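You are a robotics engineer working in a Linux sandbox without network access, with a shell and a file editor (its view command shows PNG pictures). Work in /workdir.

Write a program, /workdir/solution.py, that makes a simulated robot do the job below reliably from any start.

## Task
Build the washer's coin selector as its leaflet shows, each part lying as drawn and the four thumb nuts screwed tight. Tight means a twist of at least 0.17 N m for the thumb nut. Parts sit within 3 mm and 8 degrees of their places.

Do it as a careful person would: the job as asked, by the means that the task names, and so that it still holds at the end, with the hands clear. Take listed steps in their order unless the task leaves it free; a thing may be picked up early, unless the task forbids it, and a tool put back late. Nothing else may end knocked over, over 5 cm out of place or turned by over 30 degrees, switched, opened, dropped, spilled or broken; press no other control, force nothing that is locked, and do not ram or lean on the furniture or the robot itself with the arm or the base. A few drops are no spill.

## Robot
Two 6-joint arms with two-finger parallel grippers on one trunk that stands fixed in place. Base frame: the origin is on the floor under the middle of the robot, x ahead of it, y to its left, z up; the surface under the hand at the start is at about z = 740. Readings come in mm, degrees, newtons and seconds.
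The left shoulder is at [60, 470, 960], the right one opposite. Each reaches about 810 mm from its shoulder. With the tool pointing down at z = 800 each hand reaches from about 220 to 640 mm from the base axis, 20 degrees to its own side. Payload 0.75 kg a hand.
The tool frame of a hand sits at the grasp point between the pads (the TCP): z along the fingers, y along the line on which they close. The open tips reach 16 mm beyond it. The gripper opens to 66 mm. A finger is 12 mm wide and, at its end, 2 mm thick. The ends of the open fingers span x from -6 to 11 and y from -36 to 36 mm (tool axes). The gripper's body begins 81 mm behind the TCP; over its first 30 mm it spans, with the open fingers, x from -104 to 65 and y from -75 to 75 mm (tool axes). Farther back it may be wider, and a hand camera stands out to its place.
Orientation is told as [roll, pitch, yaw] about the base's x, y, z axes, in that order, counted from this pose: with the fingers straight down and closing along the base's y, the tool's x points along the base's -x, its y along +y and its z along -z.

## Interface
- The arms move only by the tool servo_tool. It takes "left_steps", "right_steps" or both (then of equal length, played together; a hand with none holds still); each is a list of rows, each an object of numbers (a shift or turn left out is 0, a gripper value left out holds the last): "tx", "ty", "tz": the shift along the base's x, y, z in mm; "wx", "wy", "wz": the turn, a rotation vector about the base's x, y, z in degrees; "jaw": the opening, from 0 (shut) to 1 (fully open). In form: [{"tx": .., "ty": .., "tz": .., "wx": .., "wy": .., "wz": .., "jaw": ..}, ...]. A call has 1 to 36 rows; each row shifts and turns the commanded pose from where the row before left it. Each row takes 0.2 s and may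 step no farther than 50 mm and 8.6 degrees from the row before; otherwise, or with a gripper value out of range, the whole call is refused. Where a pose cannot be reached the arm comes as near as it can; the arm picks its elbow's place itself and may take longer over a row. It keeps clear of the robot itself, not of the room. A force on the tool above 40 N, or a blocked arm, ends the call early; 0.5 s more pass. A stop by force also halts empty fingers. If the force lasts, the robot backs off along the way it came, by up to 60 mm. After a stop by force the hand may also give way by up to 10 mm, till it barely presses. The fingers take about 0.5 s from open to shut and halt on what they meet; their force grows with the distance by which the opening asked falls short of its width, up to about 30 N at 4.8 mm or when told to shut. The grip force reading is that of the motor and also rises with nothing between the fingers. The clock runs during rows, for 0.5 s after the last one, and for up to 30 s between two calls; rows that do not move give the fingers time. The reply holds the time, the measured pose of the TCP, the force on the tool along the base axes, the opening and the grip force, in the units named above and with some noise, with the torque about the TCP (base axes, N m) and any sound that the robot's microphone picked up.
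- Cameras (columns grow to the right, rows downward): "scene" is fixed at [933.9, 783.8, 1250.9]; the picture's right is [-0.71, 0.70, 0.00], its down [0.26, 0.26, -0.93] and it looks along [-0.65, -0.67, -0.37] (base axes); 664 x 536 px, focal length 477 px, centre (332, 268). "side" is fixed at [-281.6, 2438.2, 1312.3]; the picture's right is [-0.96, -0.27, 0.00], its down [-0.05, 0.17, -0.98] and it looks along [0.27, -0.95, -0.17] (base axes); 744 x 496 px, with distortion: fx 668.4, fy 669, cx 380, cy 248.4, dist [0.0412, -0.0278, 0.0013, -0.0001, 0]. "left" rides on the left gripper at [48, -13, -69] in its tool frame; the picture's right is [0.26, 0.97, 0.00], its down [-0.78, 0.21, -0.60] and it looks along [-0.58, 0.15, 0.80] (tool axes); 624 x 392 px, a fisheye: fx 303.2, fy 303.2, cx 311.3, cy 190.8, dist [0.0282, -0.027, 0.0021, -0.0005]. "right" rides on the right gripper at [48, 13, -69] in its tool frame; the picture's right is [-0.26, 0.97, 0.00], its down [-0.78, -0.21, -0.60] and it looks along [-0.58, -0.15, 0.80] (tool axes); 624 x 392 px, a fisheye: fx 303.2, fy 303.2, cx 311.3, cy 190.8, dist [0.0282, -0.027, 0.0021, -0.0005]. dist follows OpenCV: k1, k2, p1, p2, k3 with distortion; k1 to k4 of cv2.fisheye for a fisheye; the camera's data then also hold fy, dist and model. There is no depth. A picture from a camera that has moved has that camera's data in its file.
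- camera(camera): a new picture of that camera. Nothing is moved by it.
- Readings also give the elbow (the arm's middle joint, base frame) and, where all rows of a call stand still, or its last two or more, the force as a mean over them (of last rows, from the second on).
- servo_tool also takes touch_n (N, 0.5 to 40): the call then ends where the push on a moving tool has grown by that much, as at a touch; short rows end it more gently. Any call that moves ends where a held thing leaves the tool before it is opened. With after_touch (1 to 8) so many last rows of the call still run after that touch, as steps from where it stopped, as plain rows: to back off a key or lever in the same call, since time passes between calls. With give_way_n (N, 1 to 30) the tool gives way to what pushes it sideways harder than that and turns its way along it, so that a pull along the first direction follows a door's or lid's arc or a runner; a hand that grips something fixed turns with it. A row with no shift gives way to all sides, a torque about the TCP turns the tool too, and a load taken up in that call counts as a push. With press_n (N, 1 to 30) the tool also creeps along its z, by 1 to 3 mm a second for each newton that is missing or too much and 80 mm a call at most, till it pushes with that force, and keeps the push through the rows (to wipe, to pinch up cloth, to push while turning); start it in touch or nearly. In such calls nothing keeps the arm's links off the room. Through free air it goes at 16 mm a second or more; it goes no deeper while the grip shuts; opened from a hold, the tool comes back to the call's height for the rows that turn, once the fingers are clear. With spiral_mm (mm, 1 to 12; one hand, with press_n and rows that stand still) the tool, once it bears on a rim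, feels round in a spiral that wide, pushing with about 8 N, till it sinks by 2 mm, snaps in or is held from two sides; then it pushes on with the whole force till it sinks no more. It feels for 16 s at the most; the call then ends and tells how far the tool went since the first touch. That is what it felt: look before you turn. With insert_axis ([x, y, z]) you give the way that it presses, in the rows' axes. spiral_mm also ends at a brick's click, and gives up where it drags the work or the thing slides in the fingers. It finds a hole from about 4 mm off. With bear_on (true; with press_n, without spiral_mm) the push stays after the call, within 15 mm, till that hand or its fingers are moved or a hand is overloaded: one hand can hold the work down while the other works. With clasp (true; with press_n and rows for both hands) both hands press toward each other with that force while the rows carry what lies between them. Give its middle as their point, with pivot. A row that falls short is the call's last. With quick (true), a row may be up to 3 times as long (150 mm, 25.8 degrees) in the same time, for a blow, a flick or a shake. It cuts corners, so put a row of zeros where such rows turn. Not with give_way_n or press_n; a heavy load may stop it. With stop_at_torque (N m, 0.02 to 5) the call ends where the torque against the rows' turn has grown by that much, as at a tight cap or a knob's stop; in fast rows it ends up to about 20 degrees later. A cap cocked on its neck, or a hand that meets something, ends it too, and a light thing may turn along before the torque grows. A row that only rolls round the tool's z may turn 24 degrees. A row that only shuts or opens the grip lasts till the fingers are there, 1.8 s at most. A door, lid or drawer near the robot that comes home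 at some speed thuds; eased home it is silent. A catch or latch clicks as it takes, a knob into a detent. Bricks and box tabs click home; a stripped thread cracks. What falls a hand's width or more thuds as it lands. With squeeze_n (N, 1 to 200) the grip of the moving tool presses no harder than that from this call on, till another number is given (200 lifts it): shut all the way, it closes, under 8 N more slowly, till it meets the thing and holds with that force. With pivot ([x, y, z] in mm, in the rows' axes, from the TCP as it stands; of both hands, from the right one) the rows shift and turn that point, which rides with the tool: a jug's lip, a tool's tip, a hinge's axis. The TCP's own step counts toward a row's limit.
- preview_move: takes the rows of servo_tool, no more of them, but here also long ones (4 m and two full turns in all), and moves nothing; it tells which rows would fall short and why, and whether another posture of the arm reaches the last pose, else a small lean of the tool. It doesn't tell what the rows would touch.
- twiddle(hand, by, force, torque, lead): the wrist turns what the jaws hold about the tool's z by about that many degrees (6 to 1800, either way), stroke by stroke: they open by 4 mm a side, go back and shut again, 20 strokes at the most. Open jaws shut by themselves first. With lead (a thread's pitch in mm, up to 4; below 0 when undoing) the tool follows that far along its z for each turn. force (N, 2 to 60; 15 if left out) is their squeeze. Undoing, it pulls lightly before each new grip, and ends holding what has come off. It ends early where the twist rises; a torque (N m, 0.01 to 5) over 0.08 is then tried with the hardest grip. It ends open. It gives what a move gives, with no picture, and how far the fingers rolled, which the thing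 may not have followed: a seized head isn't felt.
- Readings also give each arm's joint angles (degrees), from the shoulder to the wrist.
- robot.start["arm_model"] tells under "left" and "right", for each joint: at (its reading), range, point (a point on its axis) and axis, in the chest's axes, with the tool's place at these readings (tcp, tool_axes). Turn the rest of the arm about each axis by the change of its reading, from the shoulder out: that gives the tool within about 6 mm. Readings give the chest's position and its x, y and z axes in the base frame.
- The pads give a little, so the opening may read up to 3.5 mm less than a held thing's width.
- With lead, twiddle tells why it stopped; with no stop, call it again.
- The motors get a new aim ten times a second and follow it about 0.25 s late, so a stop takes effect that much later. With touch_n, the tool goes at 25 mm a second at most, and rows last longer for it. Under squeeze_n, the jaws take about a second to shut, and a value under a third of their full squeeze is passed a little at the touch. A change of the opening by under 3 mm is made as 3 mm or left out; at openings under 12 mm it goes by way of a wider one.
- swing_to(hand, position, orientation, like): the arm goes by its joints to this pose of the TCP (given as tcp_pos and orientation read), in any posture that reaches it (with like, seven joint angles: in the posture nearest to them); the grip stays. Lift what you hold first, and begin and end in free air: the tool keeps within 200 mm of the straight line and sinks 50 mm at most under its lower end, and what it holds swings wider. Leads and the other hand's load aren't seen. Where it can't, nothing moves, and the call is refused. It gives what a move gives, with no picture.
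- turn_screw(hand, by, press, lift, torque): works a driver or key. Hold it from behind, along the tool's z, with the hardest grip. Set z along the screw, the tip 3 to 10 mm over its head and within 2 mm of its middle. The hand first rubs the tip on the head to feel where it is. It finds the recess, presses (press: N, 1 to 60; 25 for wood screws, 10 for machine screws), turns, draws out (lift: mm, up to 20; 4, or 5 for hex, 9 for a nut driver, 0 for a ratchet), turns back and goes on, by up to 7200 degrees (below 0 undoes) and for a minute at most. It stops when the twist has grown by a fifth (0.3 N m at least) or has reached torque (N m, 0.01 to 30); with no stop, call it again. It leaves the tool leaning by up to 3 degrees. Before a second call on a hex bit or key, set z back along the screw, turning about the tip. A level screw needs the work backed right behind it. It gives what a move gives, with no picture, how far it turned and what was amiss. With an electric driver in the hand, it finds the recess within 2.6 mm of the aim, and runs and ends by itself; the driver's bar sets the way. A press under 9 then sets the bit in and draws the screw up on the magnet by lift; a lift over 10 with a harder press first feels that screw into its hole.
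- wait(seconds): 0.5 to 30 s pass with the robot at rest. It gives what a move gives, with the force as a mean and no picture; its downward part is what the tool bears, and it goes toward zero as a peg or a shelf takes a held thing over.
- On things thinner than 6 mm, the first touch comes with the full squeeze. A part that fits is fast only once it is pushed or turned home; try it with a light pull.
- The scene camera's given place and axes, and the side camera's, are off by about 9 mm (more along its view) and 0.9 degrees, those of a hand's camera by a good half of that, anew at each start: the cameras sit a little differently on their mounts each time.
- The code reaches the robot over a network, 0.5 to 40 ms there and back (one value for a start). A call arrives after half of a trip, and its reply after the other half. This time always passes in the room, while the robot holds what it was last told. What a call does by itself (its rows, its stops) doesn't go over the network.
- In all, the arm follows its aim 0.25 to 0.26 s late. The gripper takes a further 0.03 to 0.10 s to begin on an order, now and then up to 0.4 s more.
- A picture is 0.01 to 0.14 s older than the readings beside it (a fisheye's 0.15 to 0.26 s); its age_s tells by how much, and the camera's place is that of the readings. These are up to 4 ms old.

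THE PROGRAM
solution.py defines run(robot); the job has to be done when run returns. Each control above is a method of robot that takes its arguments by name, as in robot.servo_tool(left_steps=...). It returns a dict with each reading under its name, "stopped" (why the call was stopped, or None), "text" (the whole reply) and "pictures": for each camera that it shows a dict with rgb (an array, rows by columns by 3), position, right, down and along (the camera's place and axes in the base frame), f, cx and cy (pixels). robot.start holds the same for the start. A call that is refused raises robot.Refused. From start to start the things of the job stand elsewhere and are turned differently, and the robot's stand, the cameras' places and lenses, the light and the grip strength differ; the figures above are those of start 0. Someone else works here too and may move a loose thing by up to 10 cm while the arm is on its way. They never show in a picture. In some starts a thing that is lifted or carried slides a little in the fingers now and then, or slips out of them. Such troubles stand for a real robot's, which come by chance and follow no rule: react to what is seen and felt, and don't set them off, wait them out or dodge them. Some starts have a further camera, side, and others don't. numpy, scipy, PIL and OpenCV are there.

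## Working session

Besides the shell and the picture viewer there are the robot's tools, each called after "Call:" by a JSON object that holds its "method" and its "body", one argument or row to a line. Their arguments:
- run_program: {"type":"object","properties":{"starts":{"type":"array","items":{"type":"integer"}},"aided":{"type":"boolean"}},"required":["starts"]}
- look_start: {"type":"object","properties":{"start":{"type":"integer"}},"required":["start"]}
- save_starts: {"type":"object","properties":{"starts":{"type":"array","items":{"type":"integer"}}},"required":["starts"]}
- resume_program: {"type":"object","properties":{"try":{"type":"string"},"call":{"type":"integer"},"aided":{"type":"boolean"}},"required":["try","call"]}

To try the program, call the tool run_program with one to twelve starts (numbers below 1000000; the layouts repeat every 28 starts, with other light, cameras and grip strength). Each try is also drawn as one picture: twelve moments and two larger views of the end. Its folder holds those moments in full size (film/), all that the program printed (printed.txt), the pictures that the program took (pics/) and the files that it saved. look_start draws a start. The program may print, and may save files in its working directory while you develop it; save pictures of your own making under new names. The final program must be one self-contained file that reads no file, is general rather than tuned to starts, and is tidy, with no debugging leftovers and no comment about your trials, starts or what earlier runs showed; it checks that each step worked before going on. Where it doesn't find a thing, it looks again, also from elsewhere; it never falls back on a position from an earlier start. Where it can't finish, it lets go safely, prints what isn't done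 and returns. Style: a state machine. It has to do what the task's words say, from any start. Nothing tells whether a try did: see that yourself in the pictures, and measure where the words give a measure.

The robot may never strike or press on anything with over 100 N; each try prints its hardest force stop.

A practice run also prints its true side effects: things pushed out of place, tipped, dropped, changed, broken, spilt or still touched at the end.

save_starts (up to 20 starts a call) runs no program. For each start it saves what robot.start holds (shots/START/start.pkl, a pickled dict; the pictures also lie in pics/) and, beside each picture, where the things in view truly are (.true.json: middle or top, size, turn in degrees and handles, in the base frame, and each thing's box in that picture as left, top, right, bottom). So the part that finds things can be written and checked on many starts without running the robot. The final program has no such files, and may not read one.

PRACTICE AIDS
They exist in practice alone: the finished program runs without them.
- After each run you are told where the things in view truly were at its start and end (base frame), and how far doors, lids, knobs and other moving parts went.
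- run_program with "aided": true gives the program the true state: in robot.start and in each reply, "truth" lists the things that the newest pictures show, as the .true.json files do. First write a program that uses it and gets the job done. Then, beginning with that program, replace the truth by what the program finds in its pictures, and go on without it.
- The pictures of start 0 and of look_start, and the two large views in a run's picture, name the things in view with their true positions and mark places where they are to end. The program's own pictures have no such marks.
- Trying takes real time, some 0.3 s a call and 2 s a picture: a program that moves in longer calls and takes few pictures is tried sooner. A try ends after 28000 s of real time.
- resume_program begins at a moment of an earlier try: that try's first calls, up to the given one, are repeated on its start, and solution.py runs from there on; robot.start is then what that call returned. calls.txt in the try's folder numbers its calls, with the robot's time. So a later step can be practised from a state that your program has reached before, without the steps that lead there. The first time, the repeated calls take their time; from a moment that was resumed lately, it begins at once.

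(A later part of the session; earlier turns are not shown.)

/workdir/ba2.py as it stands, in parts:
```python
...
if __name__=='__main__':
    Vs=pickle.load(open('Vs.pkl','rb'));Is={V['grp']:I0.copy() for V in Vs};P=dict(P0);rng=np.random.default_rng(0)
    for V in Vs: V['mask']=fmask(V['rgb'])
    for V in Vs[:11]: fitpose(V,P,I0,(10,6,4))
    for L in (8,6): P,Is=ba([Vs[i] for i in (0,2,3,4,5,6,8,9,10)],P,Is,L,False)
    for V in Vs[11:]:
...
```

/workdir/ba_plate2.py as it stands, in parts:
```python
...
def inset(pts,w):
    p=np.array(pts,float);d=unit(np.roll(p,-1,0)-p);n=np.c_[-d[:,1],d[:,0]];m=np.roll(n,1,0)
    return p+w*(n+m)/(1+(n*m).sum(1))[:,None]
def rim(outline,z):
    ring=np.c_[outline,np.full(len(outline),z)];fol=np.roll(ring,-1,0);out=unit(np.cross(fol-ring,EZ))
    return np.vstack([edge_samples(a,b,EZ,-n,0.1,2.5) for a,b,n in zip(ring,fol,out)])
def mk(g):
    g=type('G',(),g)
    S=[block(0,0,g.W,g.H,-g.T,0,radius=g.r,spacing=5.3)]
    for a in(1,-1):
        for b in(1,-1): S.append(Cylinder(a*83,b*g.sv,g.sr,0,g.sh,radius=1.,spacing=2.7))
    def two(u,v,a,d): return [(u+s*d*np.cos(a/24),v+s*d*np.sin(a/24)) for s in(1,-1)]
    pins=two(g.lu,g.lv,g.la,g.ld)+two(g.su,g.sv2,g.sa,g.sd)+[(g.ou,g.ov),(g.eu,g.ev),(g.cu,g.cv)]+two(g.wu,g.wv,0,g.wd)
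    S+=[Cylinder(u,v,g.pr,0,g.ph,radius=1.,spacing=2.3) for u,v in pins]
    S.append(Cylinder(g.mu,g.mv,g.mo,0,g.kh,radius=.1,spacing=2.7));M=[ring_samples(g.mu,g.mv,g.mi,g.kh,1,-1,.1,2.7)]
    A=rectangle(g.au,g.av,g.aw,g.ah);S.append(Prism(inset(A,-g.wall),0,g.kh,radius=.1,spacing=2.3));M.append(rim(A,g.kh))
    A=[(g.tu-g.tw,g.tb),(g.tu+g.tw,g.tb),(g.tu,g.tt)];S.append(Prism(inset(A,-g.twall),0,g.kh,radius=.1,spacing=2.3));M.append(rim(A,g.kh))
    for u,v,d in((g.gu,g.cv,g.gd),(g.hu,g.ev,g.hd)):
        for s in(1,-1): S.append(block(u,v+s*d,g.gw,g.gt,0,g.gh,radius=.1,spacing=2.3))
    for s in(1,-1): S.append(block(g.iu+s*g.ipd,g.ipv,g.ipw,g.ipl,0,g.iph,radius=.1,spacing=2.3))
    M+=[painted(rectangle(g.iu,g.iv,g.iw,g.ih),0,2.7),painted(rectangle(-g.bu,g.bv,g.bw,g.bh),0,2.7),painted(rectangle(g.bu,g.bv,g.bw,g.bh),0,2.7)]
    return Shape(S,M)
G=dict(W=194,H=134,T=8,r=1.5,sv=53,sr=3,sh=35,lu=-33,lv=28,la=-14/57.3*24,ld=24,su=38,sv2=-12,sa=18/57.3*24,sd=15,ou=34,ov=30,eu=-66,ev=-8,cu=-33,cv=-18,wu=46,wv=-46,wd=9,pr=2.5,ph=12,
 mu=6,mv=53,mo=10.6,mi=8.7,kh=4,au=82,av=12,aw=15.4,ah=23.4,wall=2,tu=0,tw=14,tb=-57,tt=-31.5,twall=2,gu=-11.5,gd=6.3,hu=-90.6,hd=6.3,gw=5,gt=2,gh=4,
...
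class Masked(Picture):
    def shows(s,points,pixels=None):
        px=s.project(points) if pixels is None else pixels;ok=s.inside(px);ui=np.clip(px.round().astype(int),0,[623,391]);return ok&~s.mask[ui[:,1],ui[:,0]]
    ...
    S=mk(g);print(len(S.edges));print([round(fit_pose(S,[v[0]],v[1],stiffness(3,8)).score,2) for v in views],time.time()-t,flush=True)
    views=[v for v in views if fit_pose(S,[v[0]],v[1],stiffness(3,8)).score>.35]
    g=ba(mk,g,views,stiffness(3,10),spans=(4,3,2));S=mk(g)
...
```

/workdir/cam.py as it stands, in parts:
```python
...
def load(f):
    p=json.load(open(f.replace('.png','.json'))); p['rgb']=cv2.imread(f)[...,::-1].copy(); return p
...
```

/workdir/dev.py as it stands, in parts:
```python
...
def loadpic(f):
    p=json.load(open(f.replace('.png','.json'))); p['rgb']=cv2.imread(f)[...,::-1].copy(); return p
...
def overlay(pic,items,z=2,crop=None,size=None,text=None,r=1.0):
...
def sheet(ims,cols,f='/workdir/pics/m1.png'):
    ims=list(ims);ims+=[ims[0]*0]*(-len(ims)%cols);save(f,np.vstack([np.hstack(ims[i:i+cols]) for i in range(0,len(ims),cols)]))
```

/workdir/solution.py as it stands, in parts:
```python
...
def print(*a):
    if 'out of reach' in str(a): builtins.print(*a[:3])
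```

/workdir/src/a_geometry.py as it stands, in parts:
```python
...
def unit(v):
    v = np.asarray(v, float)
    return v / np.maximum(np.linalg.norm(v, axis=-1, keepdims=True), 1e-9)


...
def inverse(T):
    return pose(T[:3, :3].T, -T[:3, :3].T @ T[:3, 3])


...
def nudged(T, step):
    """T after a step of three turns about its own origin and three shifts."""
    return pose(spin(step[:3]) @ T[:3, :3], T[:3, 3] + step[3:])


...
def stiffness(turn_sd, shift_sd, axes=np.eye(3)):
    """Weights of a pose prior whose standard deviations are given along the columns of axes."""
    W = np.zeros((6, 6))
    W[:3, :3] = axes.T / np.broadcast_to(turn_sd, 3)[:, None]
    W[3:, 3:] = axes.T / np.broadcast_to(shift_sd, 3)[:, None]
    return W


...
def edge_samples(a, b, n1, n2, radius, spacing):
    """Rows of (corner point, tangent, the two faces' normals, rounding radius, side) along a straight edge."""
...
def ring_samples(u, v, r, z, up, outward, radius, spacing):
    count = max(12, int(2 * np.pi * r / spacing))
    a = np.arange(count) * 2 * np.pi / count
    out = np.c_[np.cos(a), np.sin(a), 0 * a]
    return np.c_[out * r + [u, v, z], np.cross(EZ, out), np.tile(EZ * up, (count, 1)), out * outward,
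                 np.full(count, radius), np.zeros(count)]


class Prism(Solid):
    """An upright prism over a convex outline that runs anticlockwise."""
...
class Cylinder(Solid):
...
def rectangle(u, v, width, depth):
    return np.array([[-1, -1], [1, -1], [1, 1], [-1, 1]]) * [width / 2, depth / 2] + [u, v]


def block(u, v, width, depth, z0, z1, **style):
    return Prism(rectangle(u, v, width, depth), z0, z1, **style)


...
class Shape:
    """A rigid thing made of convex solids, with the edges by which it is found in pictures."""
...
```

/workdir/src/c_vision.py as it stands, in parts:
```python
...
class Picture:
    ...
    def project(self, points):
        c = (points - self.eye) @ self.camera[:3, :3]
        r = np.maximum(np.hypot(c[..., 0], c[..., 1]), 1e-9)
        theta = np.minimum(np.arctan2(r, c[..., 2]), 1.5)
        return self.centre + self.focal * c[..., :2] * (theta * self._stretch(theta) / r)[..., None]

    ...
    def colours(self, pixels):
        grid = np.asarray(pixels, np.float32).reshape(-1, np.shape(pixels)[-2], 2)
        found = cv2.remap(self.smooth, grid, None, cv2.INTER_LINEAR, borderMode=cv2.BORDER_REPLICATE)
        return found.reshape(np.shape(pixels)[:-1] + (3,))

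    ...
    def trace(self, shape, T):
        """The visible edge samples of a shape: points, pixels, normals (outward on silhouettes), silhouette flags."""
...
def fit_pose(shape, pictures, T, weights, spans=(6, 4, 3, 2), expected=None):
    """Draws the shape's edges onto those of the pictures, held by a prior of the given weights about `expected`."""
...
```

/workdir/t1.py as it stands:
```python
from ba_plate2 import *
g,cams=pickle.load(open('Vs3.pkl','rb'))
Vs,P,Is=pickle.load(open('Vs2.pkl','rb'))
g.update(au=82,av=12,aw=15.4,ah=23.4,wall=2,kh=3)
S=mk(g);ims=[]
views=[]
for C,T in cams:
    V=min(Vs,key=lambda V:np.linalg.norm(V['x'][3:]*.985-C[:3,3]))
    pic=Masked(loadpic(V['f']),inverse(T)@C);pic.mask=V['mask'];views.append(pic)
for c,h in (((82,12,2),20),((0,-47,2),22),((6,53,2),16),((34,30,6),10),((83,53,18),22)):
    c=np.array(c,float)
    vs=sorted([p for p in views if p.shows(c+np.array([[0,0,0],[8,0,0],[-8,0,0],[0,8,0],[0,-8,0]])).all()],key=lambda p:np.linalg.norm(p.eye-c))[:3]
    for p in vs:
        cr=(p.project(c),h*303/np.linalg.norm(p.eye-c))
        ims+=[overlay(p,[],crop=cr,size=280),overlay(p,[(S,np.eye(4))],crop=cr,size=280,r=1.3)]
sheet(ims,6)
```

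View /workdir/pics/m1.png

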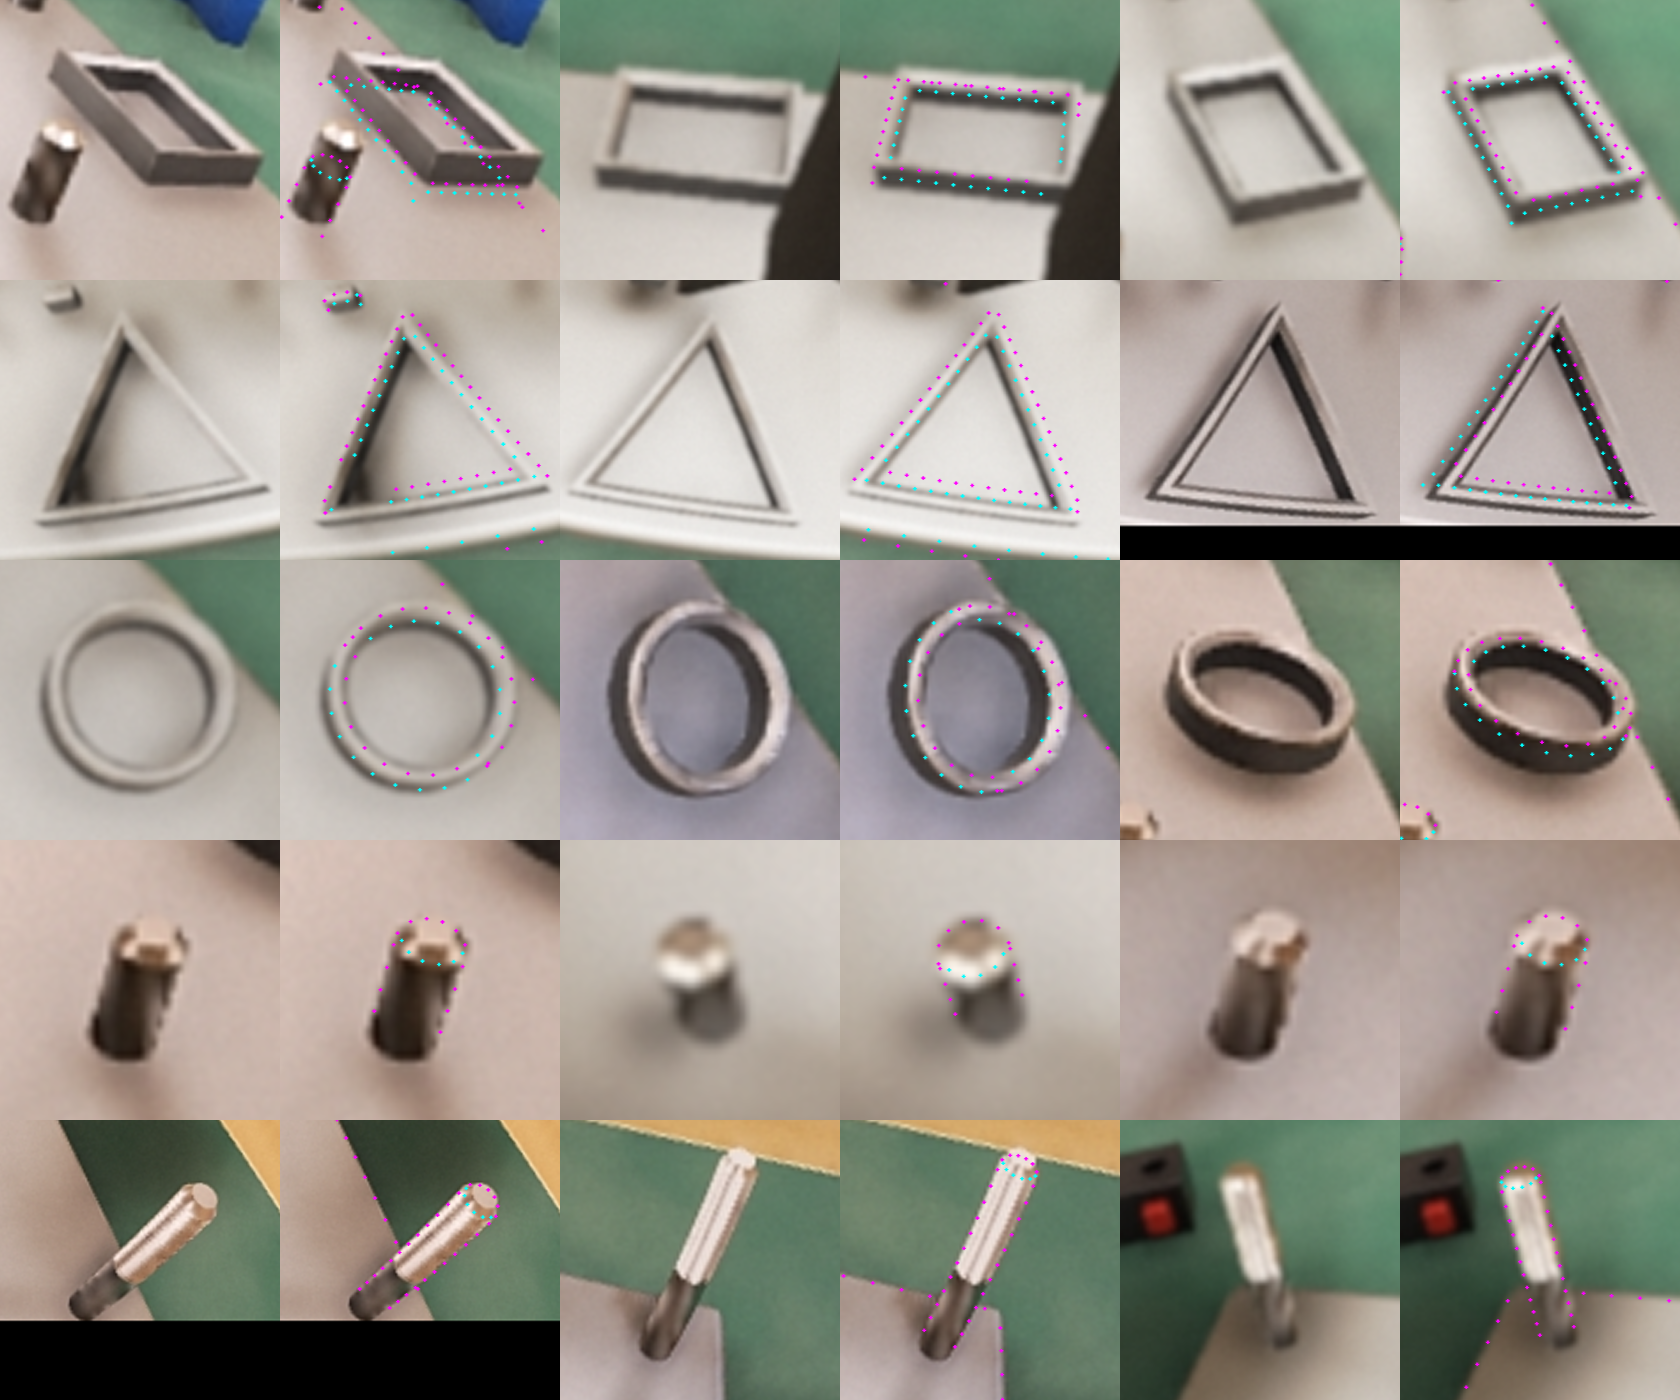

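```bash
cd /workdir; python3 - <<'EOF'
s=open('ba_plate2.py').read()
s=s.replace("def mk(g):","""def pocket(inner,outer,h,spacing=2.7):
    rows=[]
    for outline,sign in((inner,-1),(outer,1)):
        ring=np.c_[outline,np.zeros(len(outline))]
        for a,b in zip(ring,np.roll(ring,-1,0)):
            n=sign*unit(np.cross(b-a,EZ))
            rows+=[edge_samples(a+h*EZ,b+h*EZ,EZ,n,0,spacing),edge_samples(a,b,n,n,0,spacing)]
    return np.vstack(rows)
def circle(u,v,r,n=20):
    a=np.arange(n)*2*np.pi/n;return np.c_[u+r*np.cos(a),v+r*np.sin(a)]
def mk(g):""")
s=s.replace("block(0,0,g.W,g.H,-g.T,0,","block(0,0,g.W,g.H,-g.T,-.15,")
s=s.replace("S.append(Cylinder(a*83,b*g.sv,g.sr,0,g.sh,radius=1.,spacing=2.7))","S+=[Cylinder(a*83,b*g.sv,g.sr,g.s0,g.sh,radius=g.rs,spacing=2.7),Cylinder(a*83,b*g.sv,g.sr0,0,g.s0+1,radius=0,spacing=2.7)]")
s=s.replace("radius=1.,spacing=2.3) for u,v in pins]","radius=.01,spacing=2.3) for u,v in pins]")
s=s.replace("S.append(Cylinder(g.mu,g.mv,g.mo,0,g.kh,radius=.1,spacing=2.7));M=[ring_samples(g.mu,g.mv,g.mi,g.kh,1,-1,.1,2.7)]","M=[pocket(circle(g.mu,g.mv,g.mi),circle(g.mu,g.mv,g.mo),g.mh)]")
s=s.replace("S.append(Prism(inset(A,-g.wall),0,g.kh,radius=.1,spacing=2.3));M.append(rim(A,g.kh))","M.append(pocket(A,inset(A,-g.wall),g.kh))")
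s=s.replace("S.append(Prism(inset(A,-g.twall),0,g.kh,radius=.1,spacing=2.3));M.append(rim(A,g.kh))","M.append(pocket(A,inset(A,-g.twall),g.th))")
s=s.replace("T=8,r=1.5,","T=10,r=2.5,s0=16,rs=1,sr0=2.7,mh=4.5,th=4.5,").replace("kh=4,","kh=4.5,").replace("ph=12","ph=10.5").replace("tb=-57,","tb=-58,")
s=s.replace("    views=[v for v in views if fit","""    rng=np.random.default_rng(0)
    for v in views:
        f=max((fit_pose(S,[v[0]],nudged(v[1],rng.normal(size=6)*[1,1,1,2,2,2]*(k>0)),stiffness(3,8),(10,6,4,3,2)) for k in range(10)),key=lambda f:f.score);v[1]=v[2]=f.T
    views=[v for v in views if fit""")
open('ba_plate2.py','w').write(s)
s=open('t1.py').read()
s=s.replace("g.update(au=82,av=12,aw=15.4,ah=23.4,wall=2,kh=3)\n","")
open('t1.py','w').write(s)
EOF
timeout 570 python3 ba_plate2.py; python3 t1.py
```

```text
1312
[0.58, 0.6, 0.56, 0.57, 0.62, 0.59, 0.59, 0.57, 0.54, 0.69, 0.65, 0.46, 0.46, 0.67, 0.3, 0.37, 0.64, 0.65, 0.65, 0.63, 0.62, 0.62, 0.57, 0.64, 0.58, 0.65, 0.65] 0.4219222068786621
{'W': 193.52, 'H': 133.82, 'T': 10.4, 'r': 3.21, 's0': 14.64, 'rs': 1.75, 'sr0': 2.9, 'mh': 4.11, 'th': 3.7, 'sv': 53.06, 'sr': 2.98, 'sh': 34.88, 'lu': -32.95, 'lv': 27.98, 'la': -5.85, 'ld': 24.02, 'su': 38.13, 'sv2': -11.99, 'sa': 7.49, 'sd': 15.05, 'ou': 34.21, 'ov': 30.02, 'eu': -66.02, 'ev': -8.03, 'cu': -33.02, 'cv': -18.01, 'wu': 46.11, 'wv': -46.03, 'wd': 9.02, 'pr': 2.47, 'ph': 9.85, 'mu': 5.9, 'mv': 52.97, 'mo': 10.79, 'mi': 8.53, 'kh': 4.48, 'au': 82.23, 'av': 11.97, 'aw': 14.95, 'ah': 22.6, 'wall': 2.27, 'tu': 0.13, 'tw': 14.68, 'tb': -58.68, 'tt': -31.45, 'twall': 1.4, 'gu': -11.06, 'gd': 6.32, 'hu': -90.16, 'hd': 6.29, 'gw': 5.72, 'gt': 2.29, 'gh': 4.05, 'iu': -47.37, 'iv': 62.18, 'iw': 26.61, 'ih': 8.32, 'ipd': 14.95, 'ipv': 63.39, 'ipw': 2.91, 'ipl': 6.79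, 'iph': 7.7, 'bu': 45.07, 'bv': -60.96, 'bw': 29.85, 'bh': 7.88} [0.64, 0.64, 0.63, 0.64, 0.67, 0.64, 0.63, 0.62, 0.59, 0.74, 0.71, 0.71, 0.69, 0.75, 0.41, 0.69, 0.7, 0.7, 0.69, 0.7, 0.68, 0.63, 0.69, 0.65, 0.71, 0.7] 130.64520525932312
```

View /workdir/pics/m1.png

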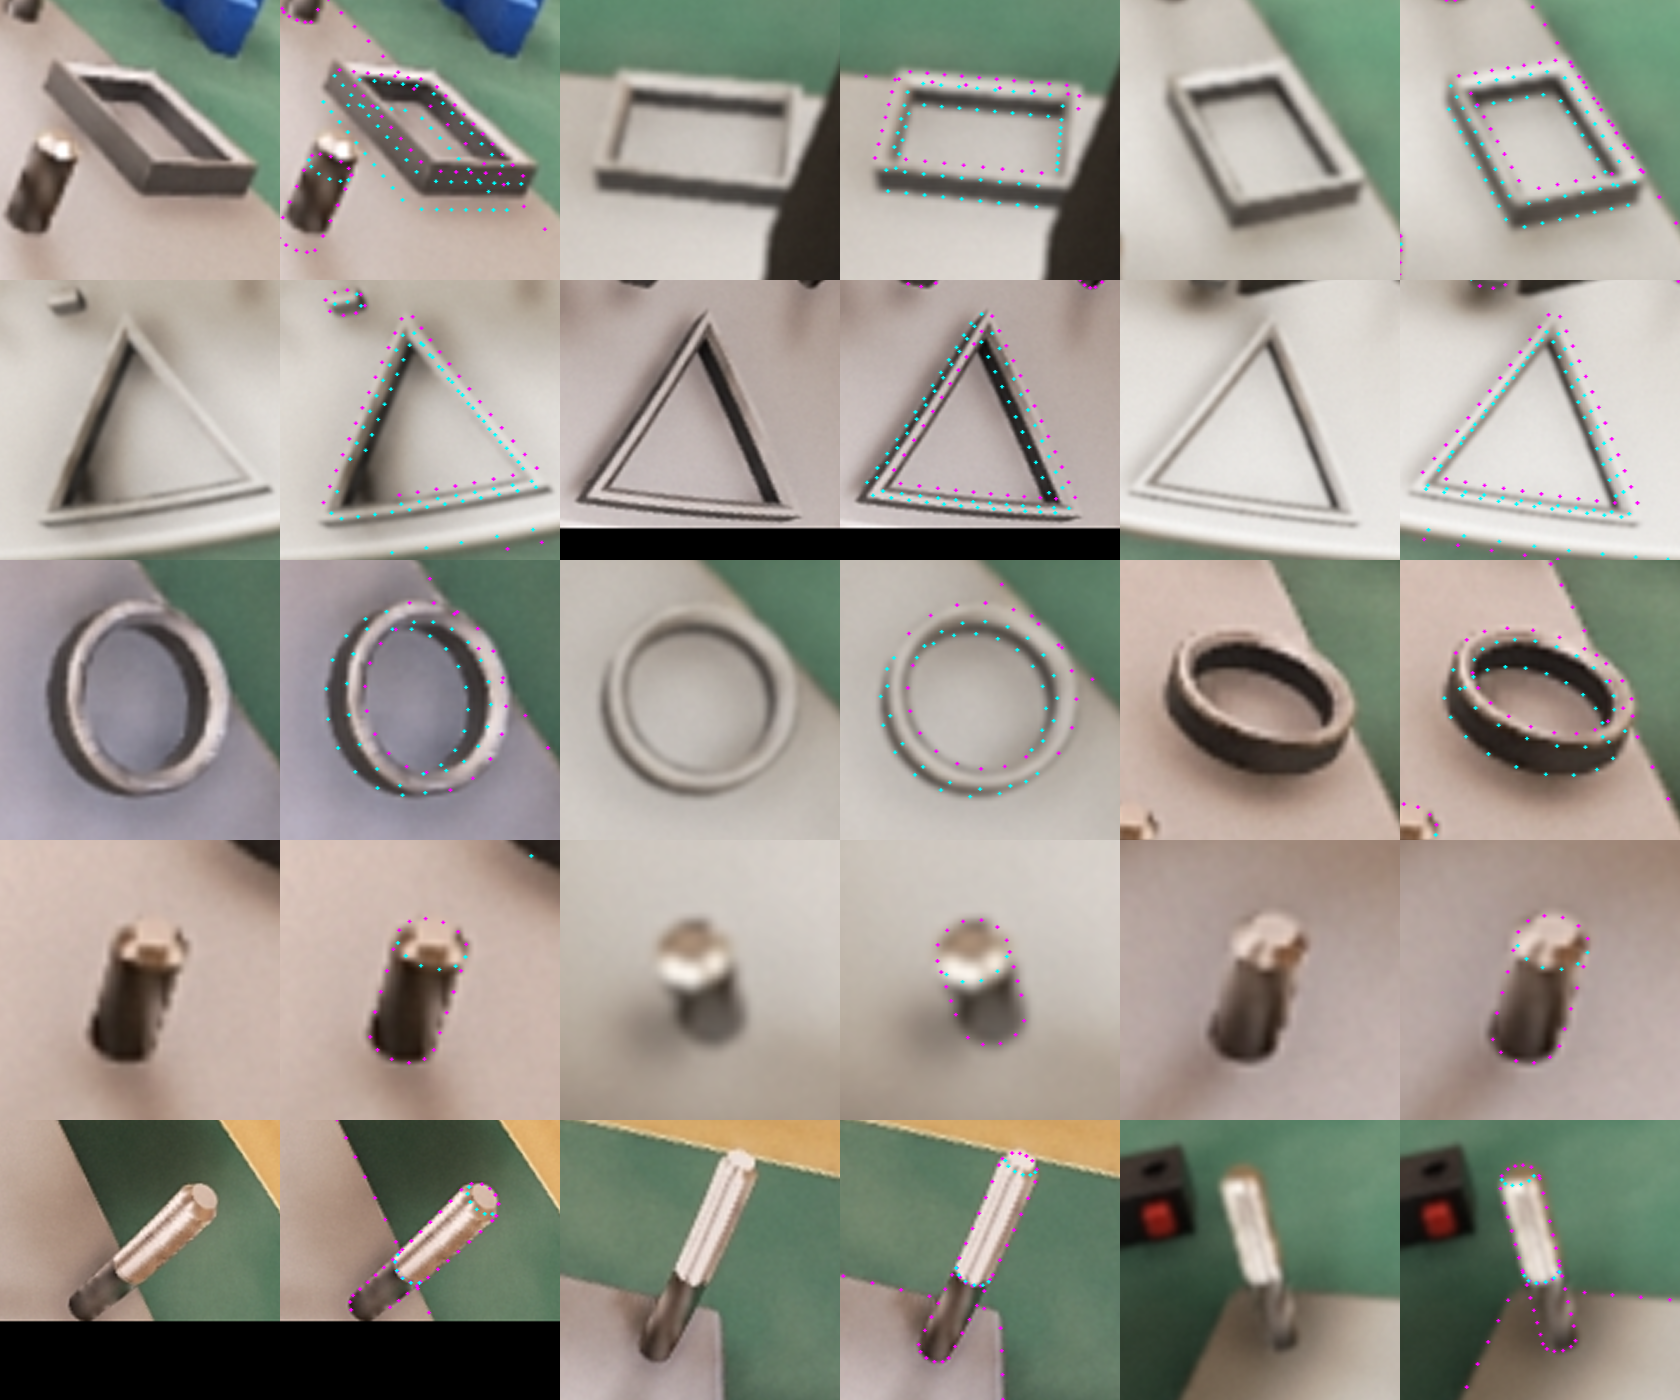

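```bash
cd /workdir; cat > t2.py <<'EOF'
from ba_plate2 import *
g,cams=pickle.load(open('Vs3.pkl','rb'))
Vs,P,Is=pickle.load(open('Vs2.pkl','rb'))
views=[]
for i,(C,T) in enumerate(cams):
    V=min(Vs,key=lambda V:np.linalg.norm(V['x'][3:]*.985-C[:3,3]))
    pic=Masked(loadpic(V['f']),inverse(T)@C);pic.mask=V['mask']
    if i!=14: views.append(pic)
far=block(0,0,1,1,-50,-49,spacing=10)
def score(M):
    S=Shape([far],[M]);tot=[]
    for p in views:
        pts,px,n,sil=p.trace(S,np.eye(4))
        if len(px)<30: continue
        g=np.linalg.norm(p.colours((px+.5*n)[None])-p.colours((px-.5*n)[None]),axis=2)[0];tot.append(np.sqrt(g).mean())
    return np.mean(tot)
from scipy.optimize import minimize
W=np.array([(-13,-12),(13,-12),(0,12.)])
def fw(x): A=inset(W+[x[0],x[1]],-x[2]);return pocket(A,inset(A,-x[3]),x[4],1.5)
def fw2(x): A=np.array([(x[0]-x[2],x[1]),(x[0]+x[2],x[1]),(x[0],x[5])]);return pocket(A,inset(A,-x[3]),x[4],1.5)
def fa(x): A=rectangle(x[0],x[1],14+2*x[2],22+2*x[2]);return pocket(A,inset(A,-x[3]),x[4],1.5)
def fm(x): return pocket(circle(x[0],x[1],8+x[2],40),circle(x[0],x[1],8+x[2]+x[3],40),x[4],1.5)
for f,x0s in((fw,[[0,v,.5,2,4] for v in(-48,-47,-46)]),(fw2,[[0,-59.5,14,2,4,-33.5]]),(fa,[[82,12,.5,2,4]]),(fm,[[6,53,.5,2,4]])):
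    for x0 in x0s:
        r=minimize(lambda x:-score(f(x)),x0,method='Nelder-Mead',options=dict(initial_simplex=np.r_[[x0],np.array(x0)+.4*np.eye(len(x0))],xatol=.03,fatol=1e-3));print(r.x,r.fun,flush=True)
EOF
timeout 570 python3 t2.py
```

```text
[ -0.02 -47.56   0.57   1.31   4.23] -5.516742706298828
[  0.07 -47.36   0.61   1.12   3.59] -5.505808353424072
[  0.57 -46.5    0.89   0.06   4.3 ] -5.213737487792969
[ -0.73 -60.34  14.85   1.15   4.53 -33.25] -5.562780857086182
[82.28 12.13  0.17  2.48  4.34] -5.568055152893066
[ 5.91 53.06  0.39  2.3   4.03] -5.727065563201904
```

```bash
cd /workdir; sed -i 's/^for f,x0s in/if __name__=="__main__":\n  for f,x0s in/' t2.py; cat > t3.py <<'EOF'
from t2 import *
c=np.array([0,-47,2.]);ims=[]
vs=sorted([p for p in views if p.shows(c+np.array([[0,0,0],[14,-12,0],[-14,-12,0],[0,14,0]])).all()],key=lambda p:np.linalg.norm(p.eye-c))[:8]
S=Shape([far],[fw([0,-48,.5,2,4])])
for p in vs:
    cr=(p.project(c),22*303/np.linalg.norm(p.eye-c))
    ims+=[overlay(p,[(S,np.eye(4))],crop=cr,size=420,r=1.3)]
sheet(ims,4)
EOF
python3 t3.py
```

```text
(no output)
```

View /workdir/pics/m1.png

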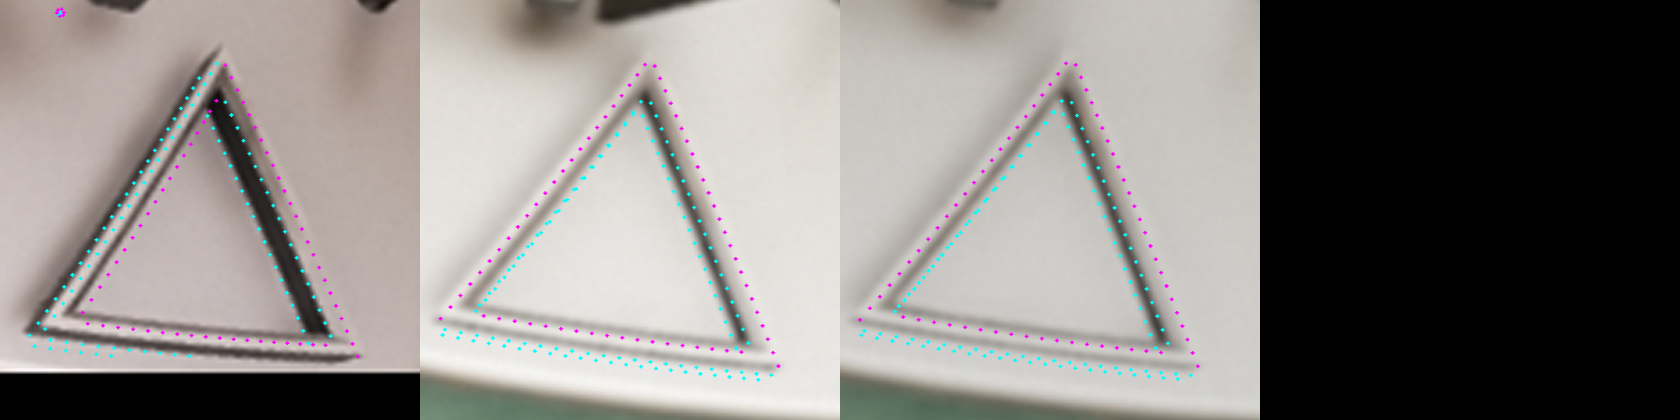

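```bash
cd /workdir
cat > t4.py <<'EOF'
from dev import *
log=pickle.load(open('runs/010_start25/log.pkl','rb'));ims=[]
for n,k,r in log:
    if 'tag' in r: print(r['tag'][:2],end=' ')
    if 'tag' in r and r['tag'][0].startswith('fing'):
        p=r['pictures'][r['tag'][1]];im=(255*(p['rgb']/255.)**.55).astype(np.uint8)[::-1,::-1];ims.append(cv2.resize(im,None,fx=.9,fy=.9))
print(len(ims))
if ims: sheet(ims,3)
EOF
python3 t4.py
```

```text
('finger', 'left') ('finger', 'left') ('finger', 'left') ('finger', 'left') ('long coin ramp', 'left') ('long coin ramp', 'left') ('long coin ramp', 'left') ('long coin ramp', 'left') ('coin cradle', 'left') ('coin cradle', 'left') ('coin cradle', 'left') ('coin cradle', 'left') ('selector cover', 'left') ('selector cover', 'left') ('selector cover', 'left') ('selector cover', 'left') ('cover spacer', 'left') ('cover spacer', 'left') ('cover spacer', 'left') ('cover spacer', 'left') ('thumb nut', 'left') ('thumb nut', 'left') ('thumb nut', 'left') ('thumb nut', 'left') ('finger', 'right') ('finger', 'right') ('finger', 'right') ('finger', 'right') ('short coin ramp', 'right') ('short coin ramp', 'right') ('short coin ramp', 'right') ('short coin ramp', 'right') ('parting wedge', 'right') ('parting wedge', 'right') ('parting wedge', 'right') ('parting wedge', 'right') ('brake magnet', 'right') ('brake magnet', 'right') ('brake magnet', 'right') ('brake magnet', 'right') ('gauge roller', 'right') ('gauge roller', 'right') ('gauge roller', 'right') ('gauge roller', 'right') ('bounce anvil', 'right') ('bounce anvil', 'right') ('bounce anvil', 'right') ('bounce anvil', 'right') ('return lever', 'right') ('return lever', 'right') ('return lever', 'right') ('return lever', 'right') ('counting switch', 'right') ('counting switch', 'right') ('counting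 switch', 'right') ('counting switch', 'right') 8
```

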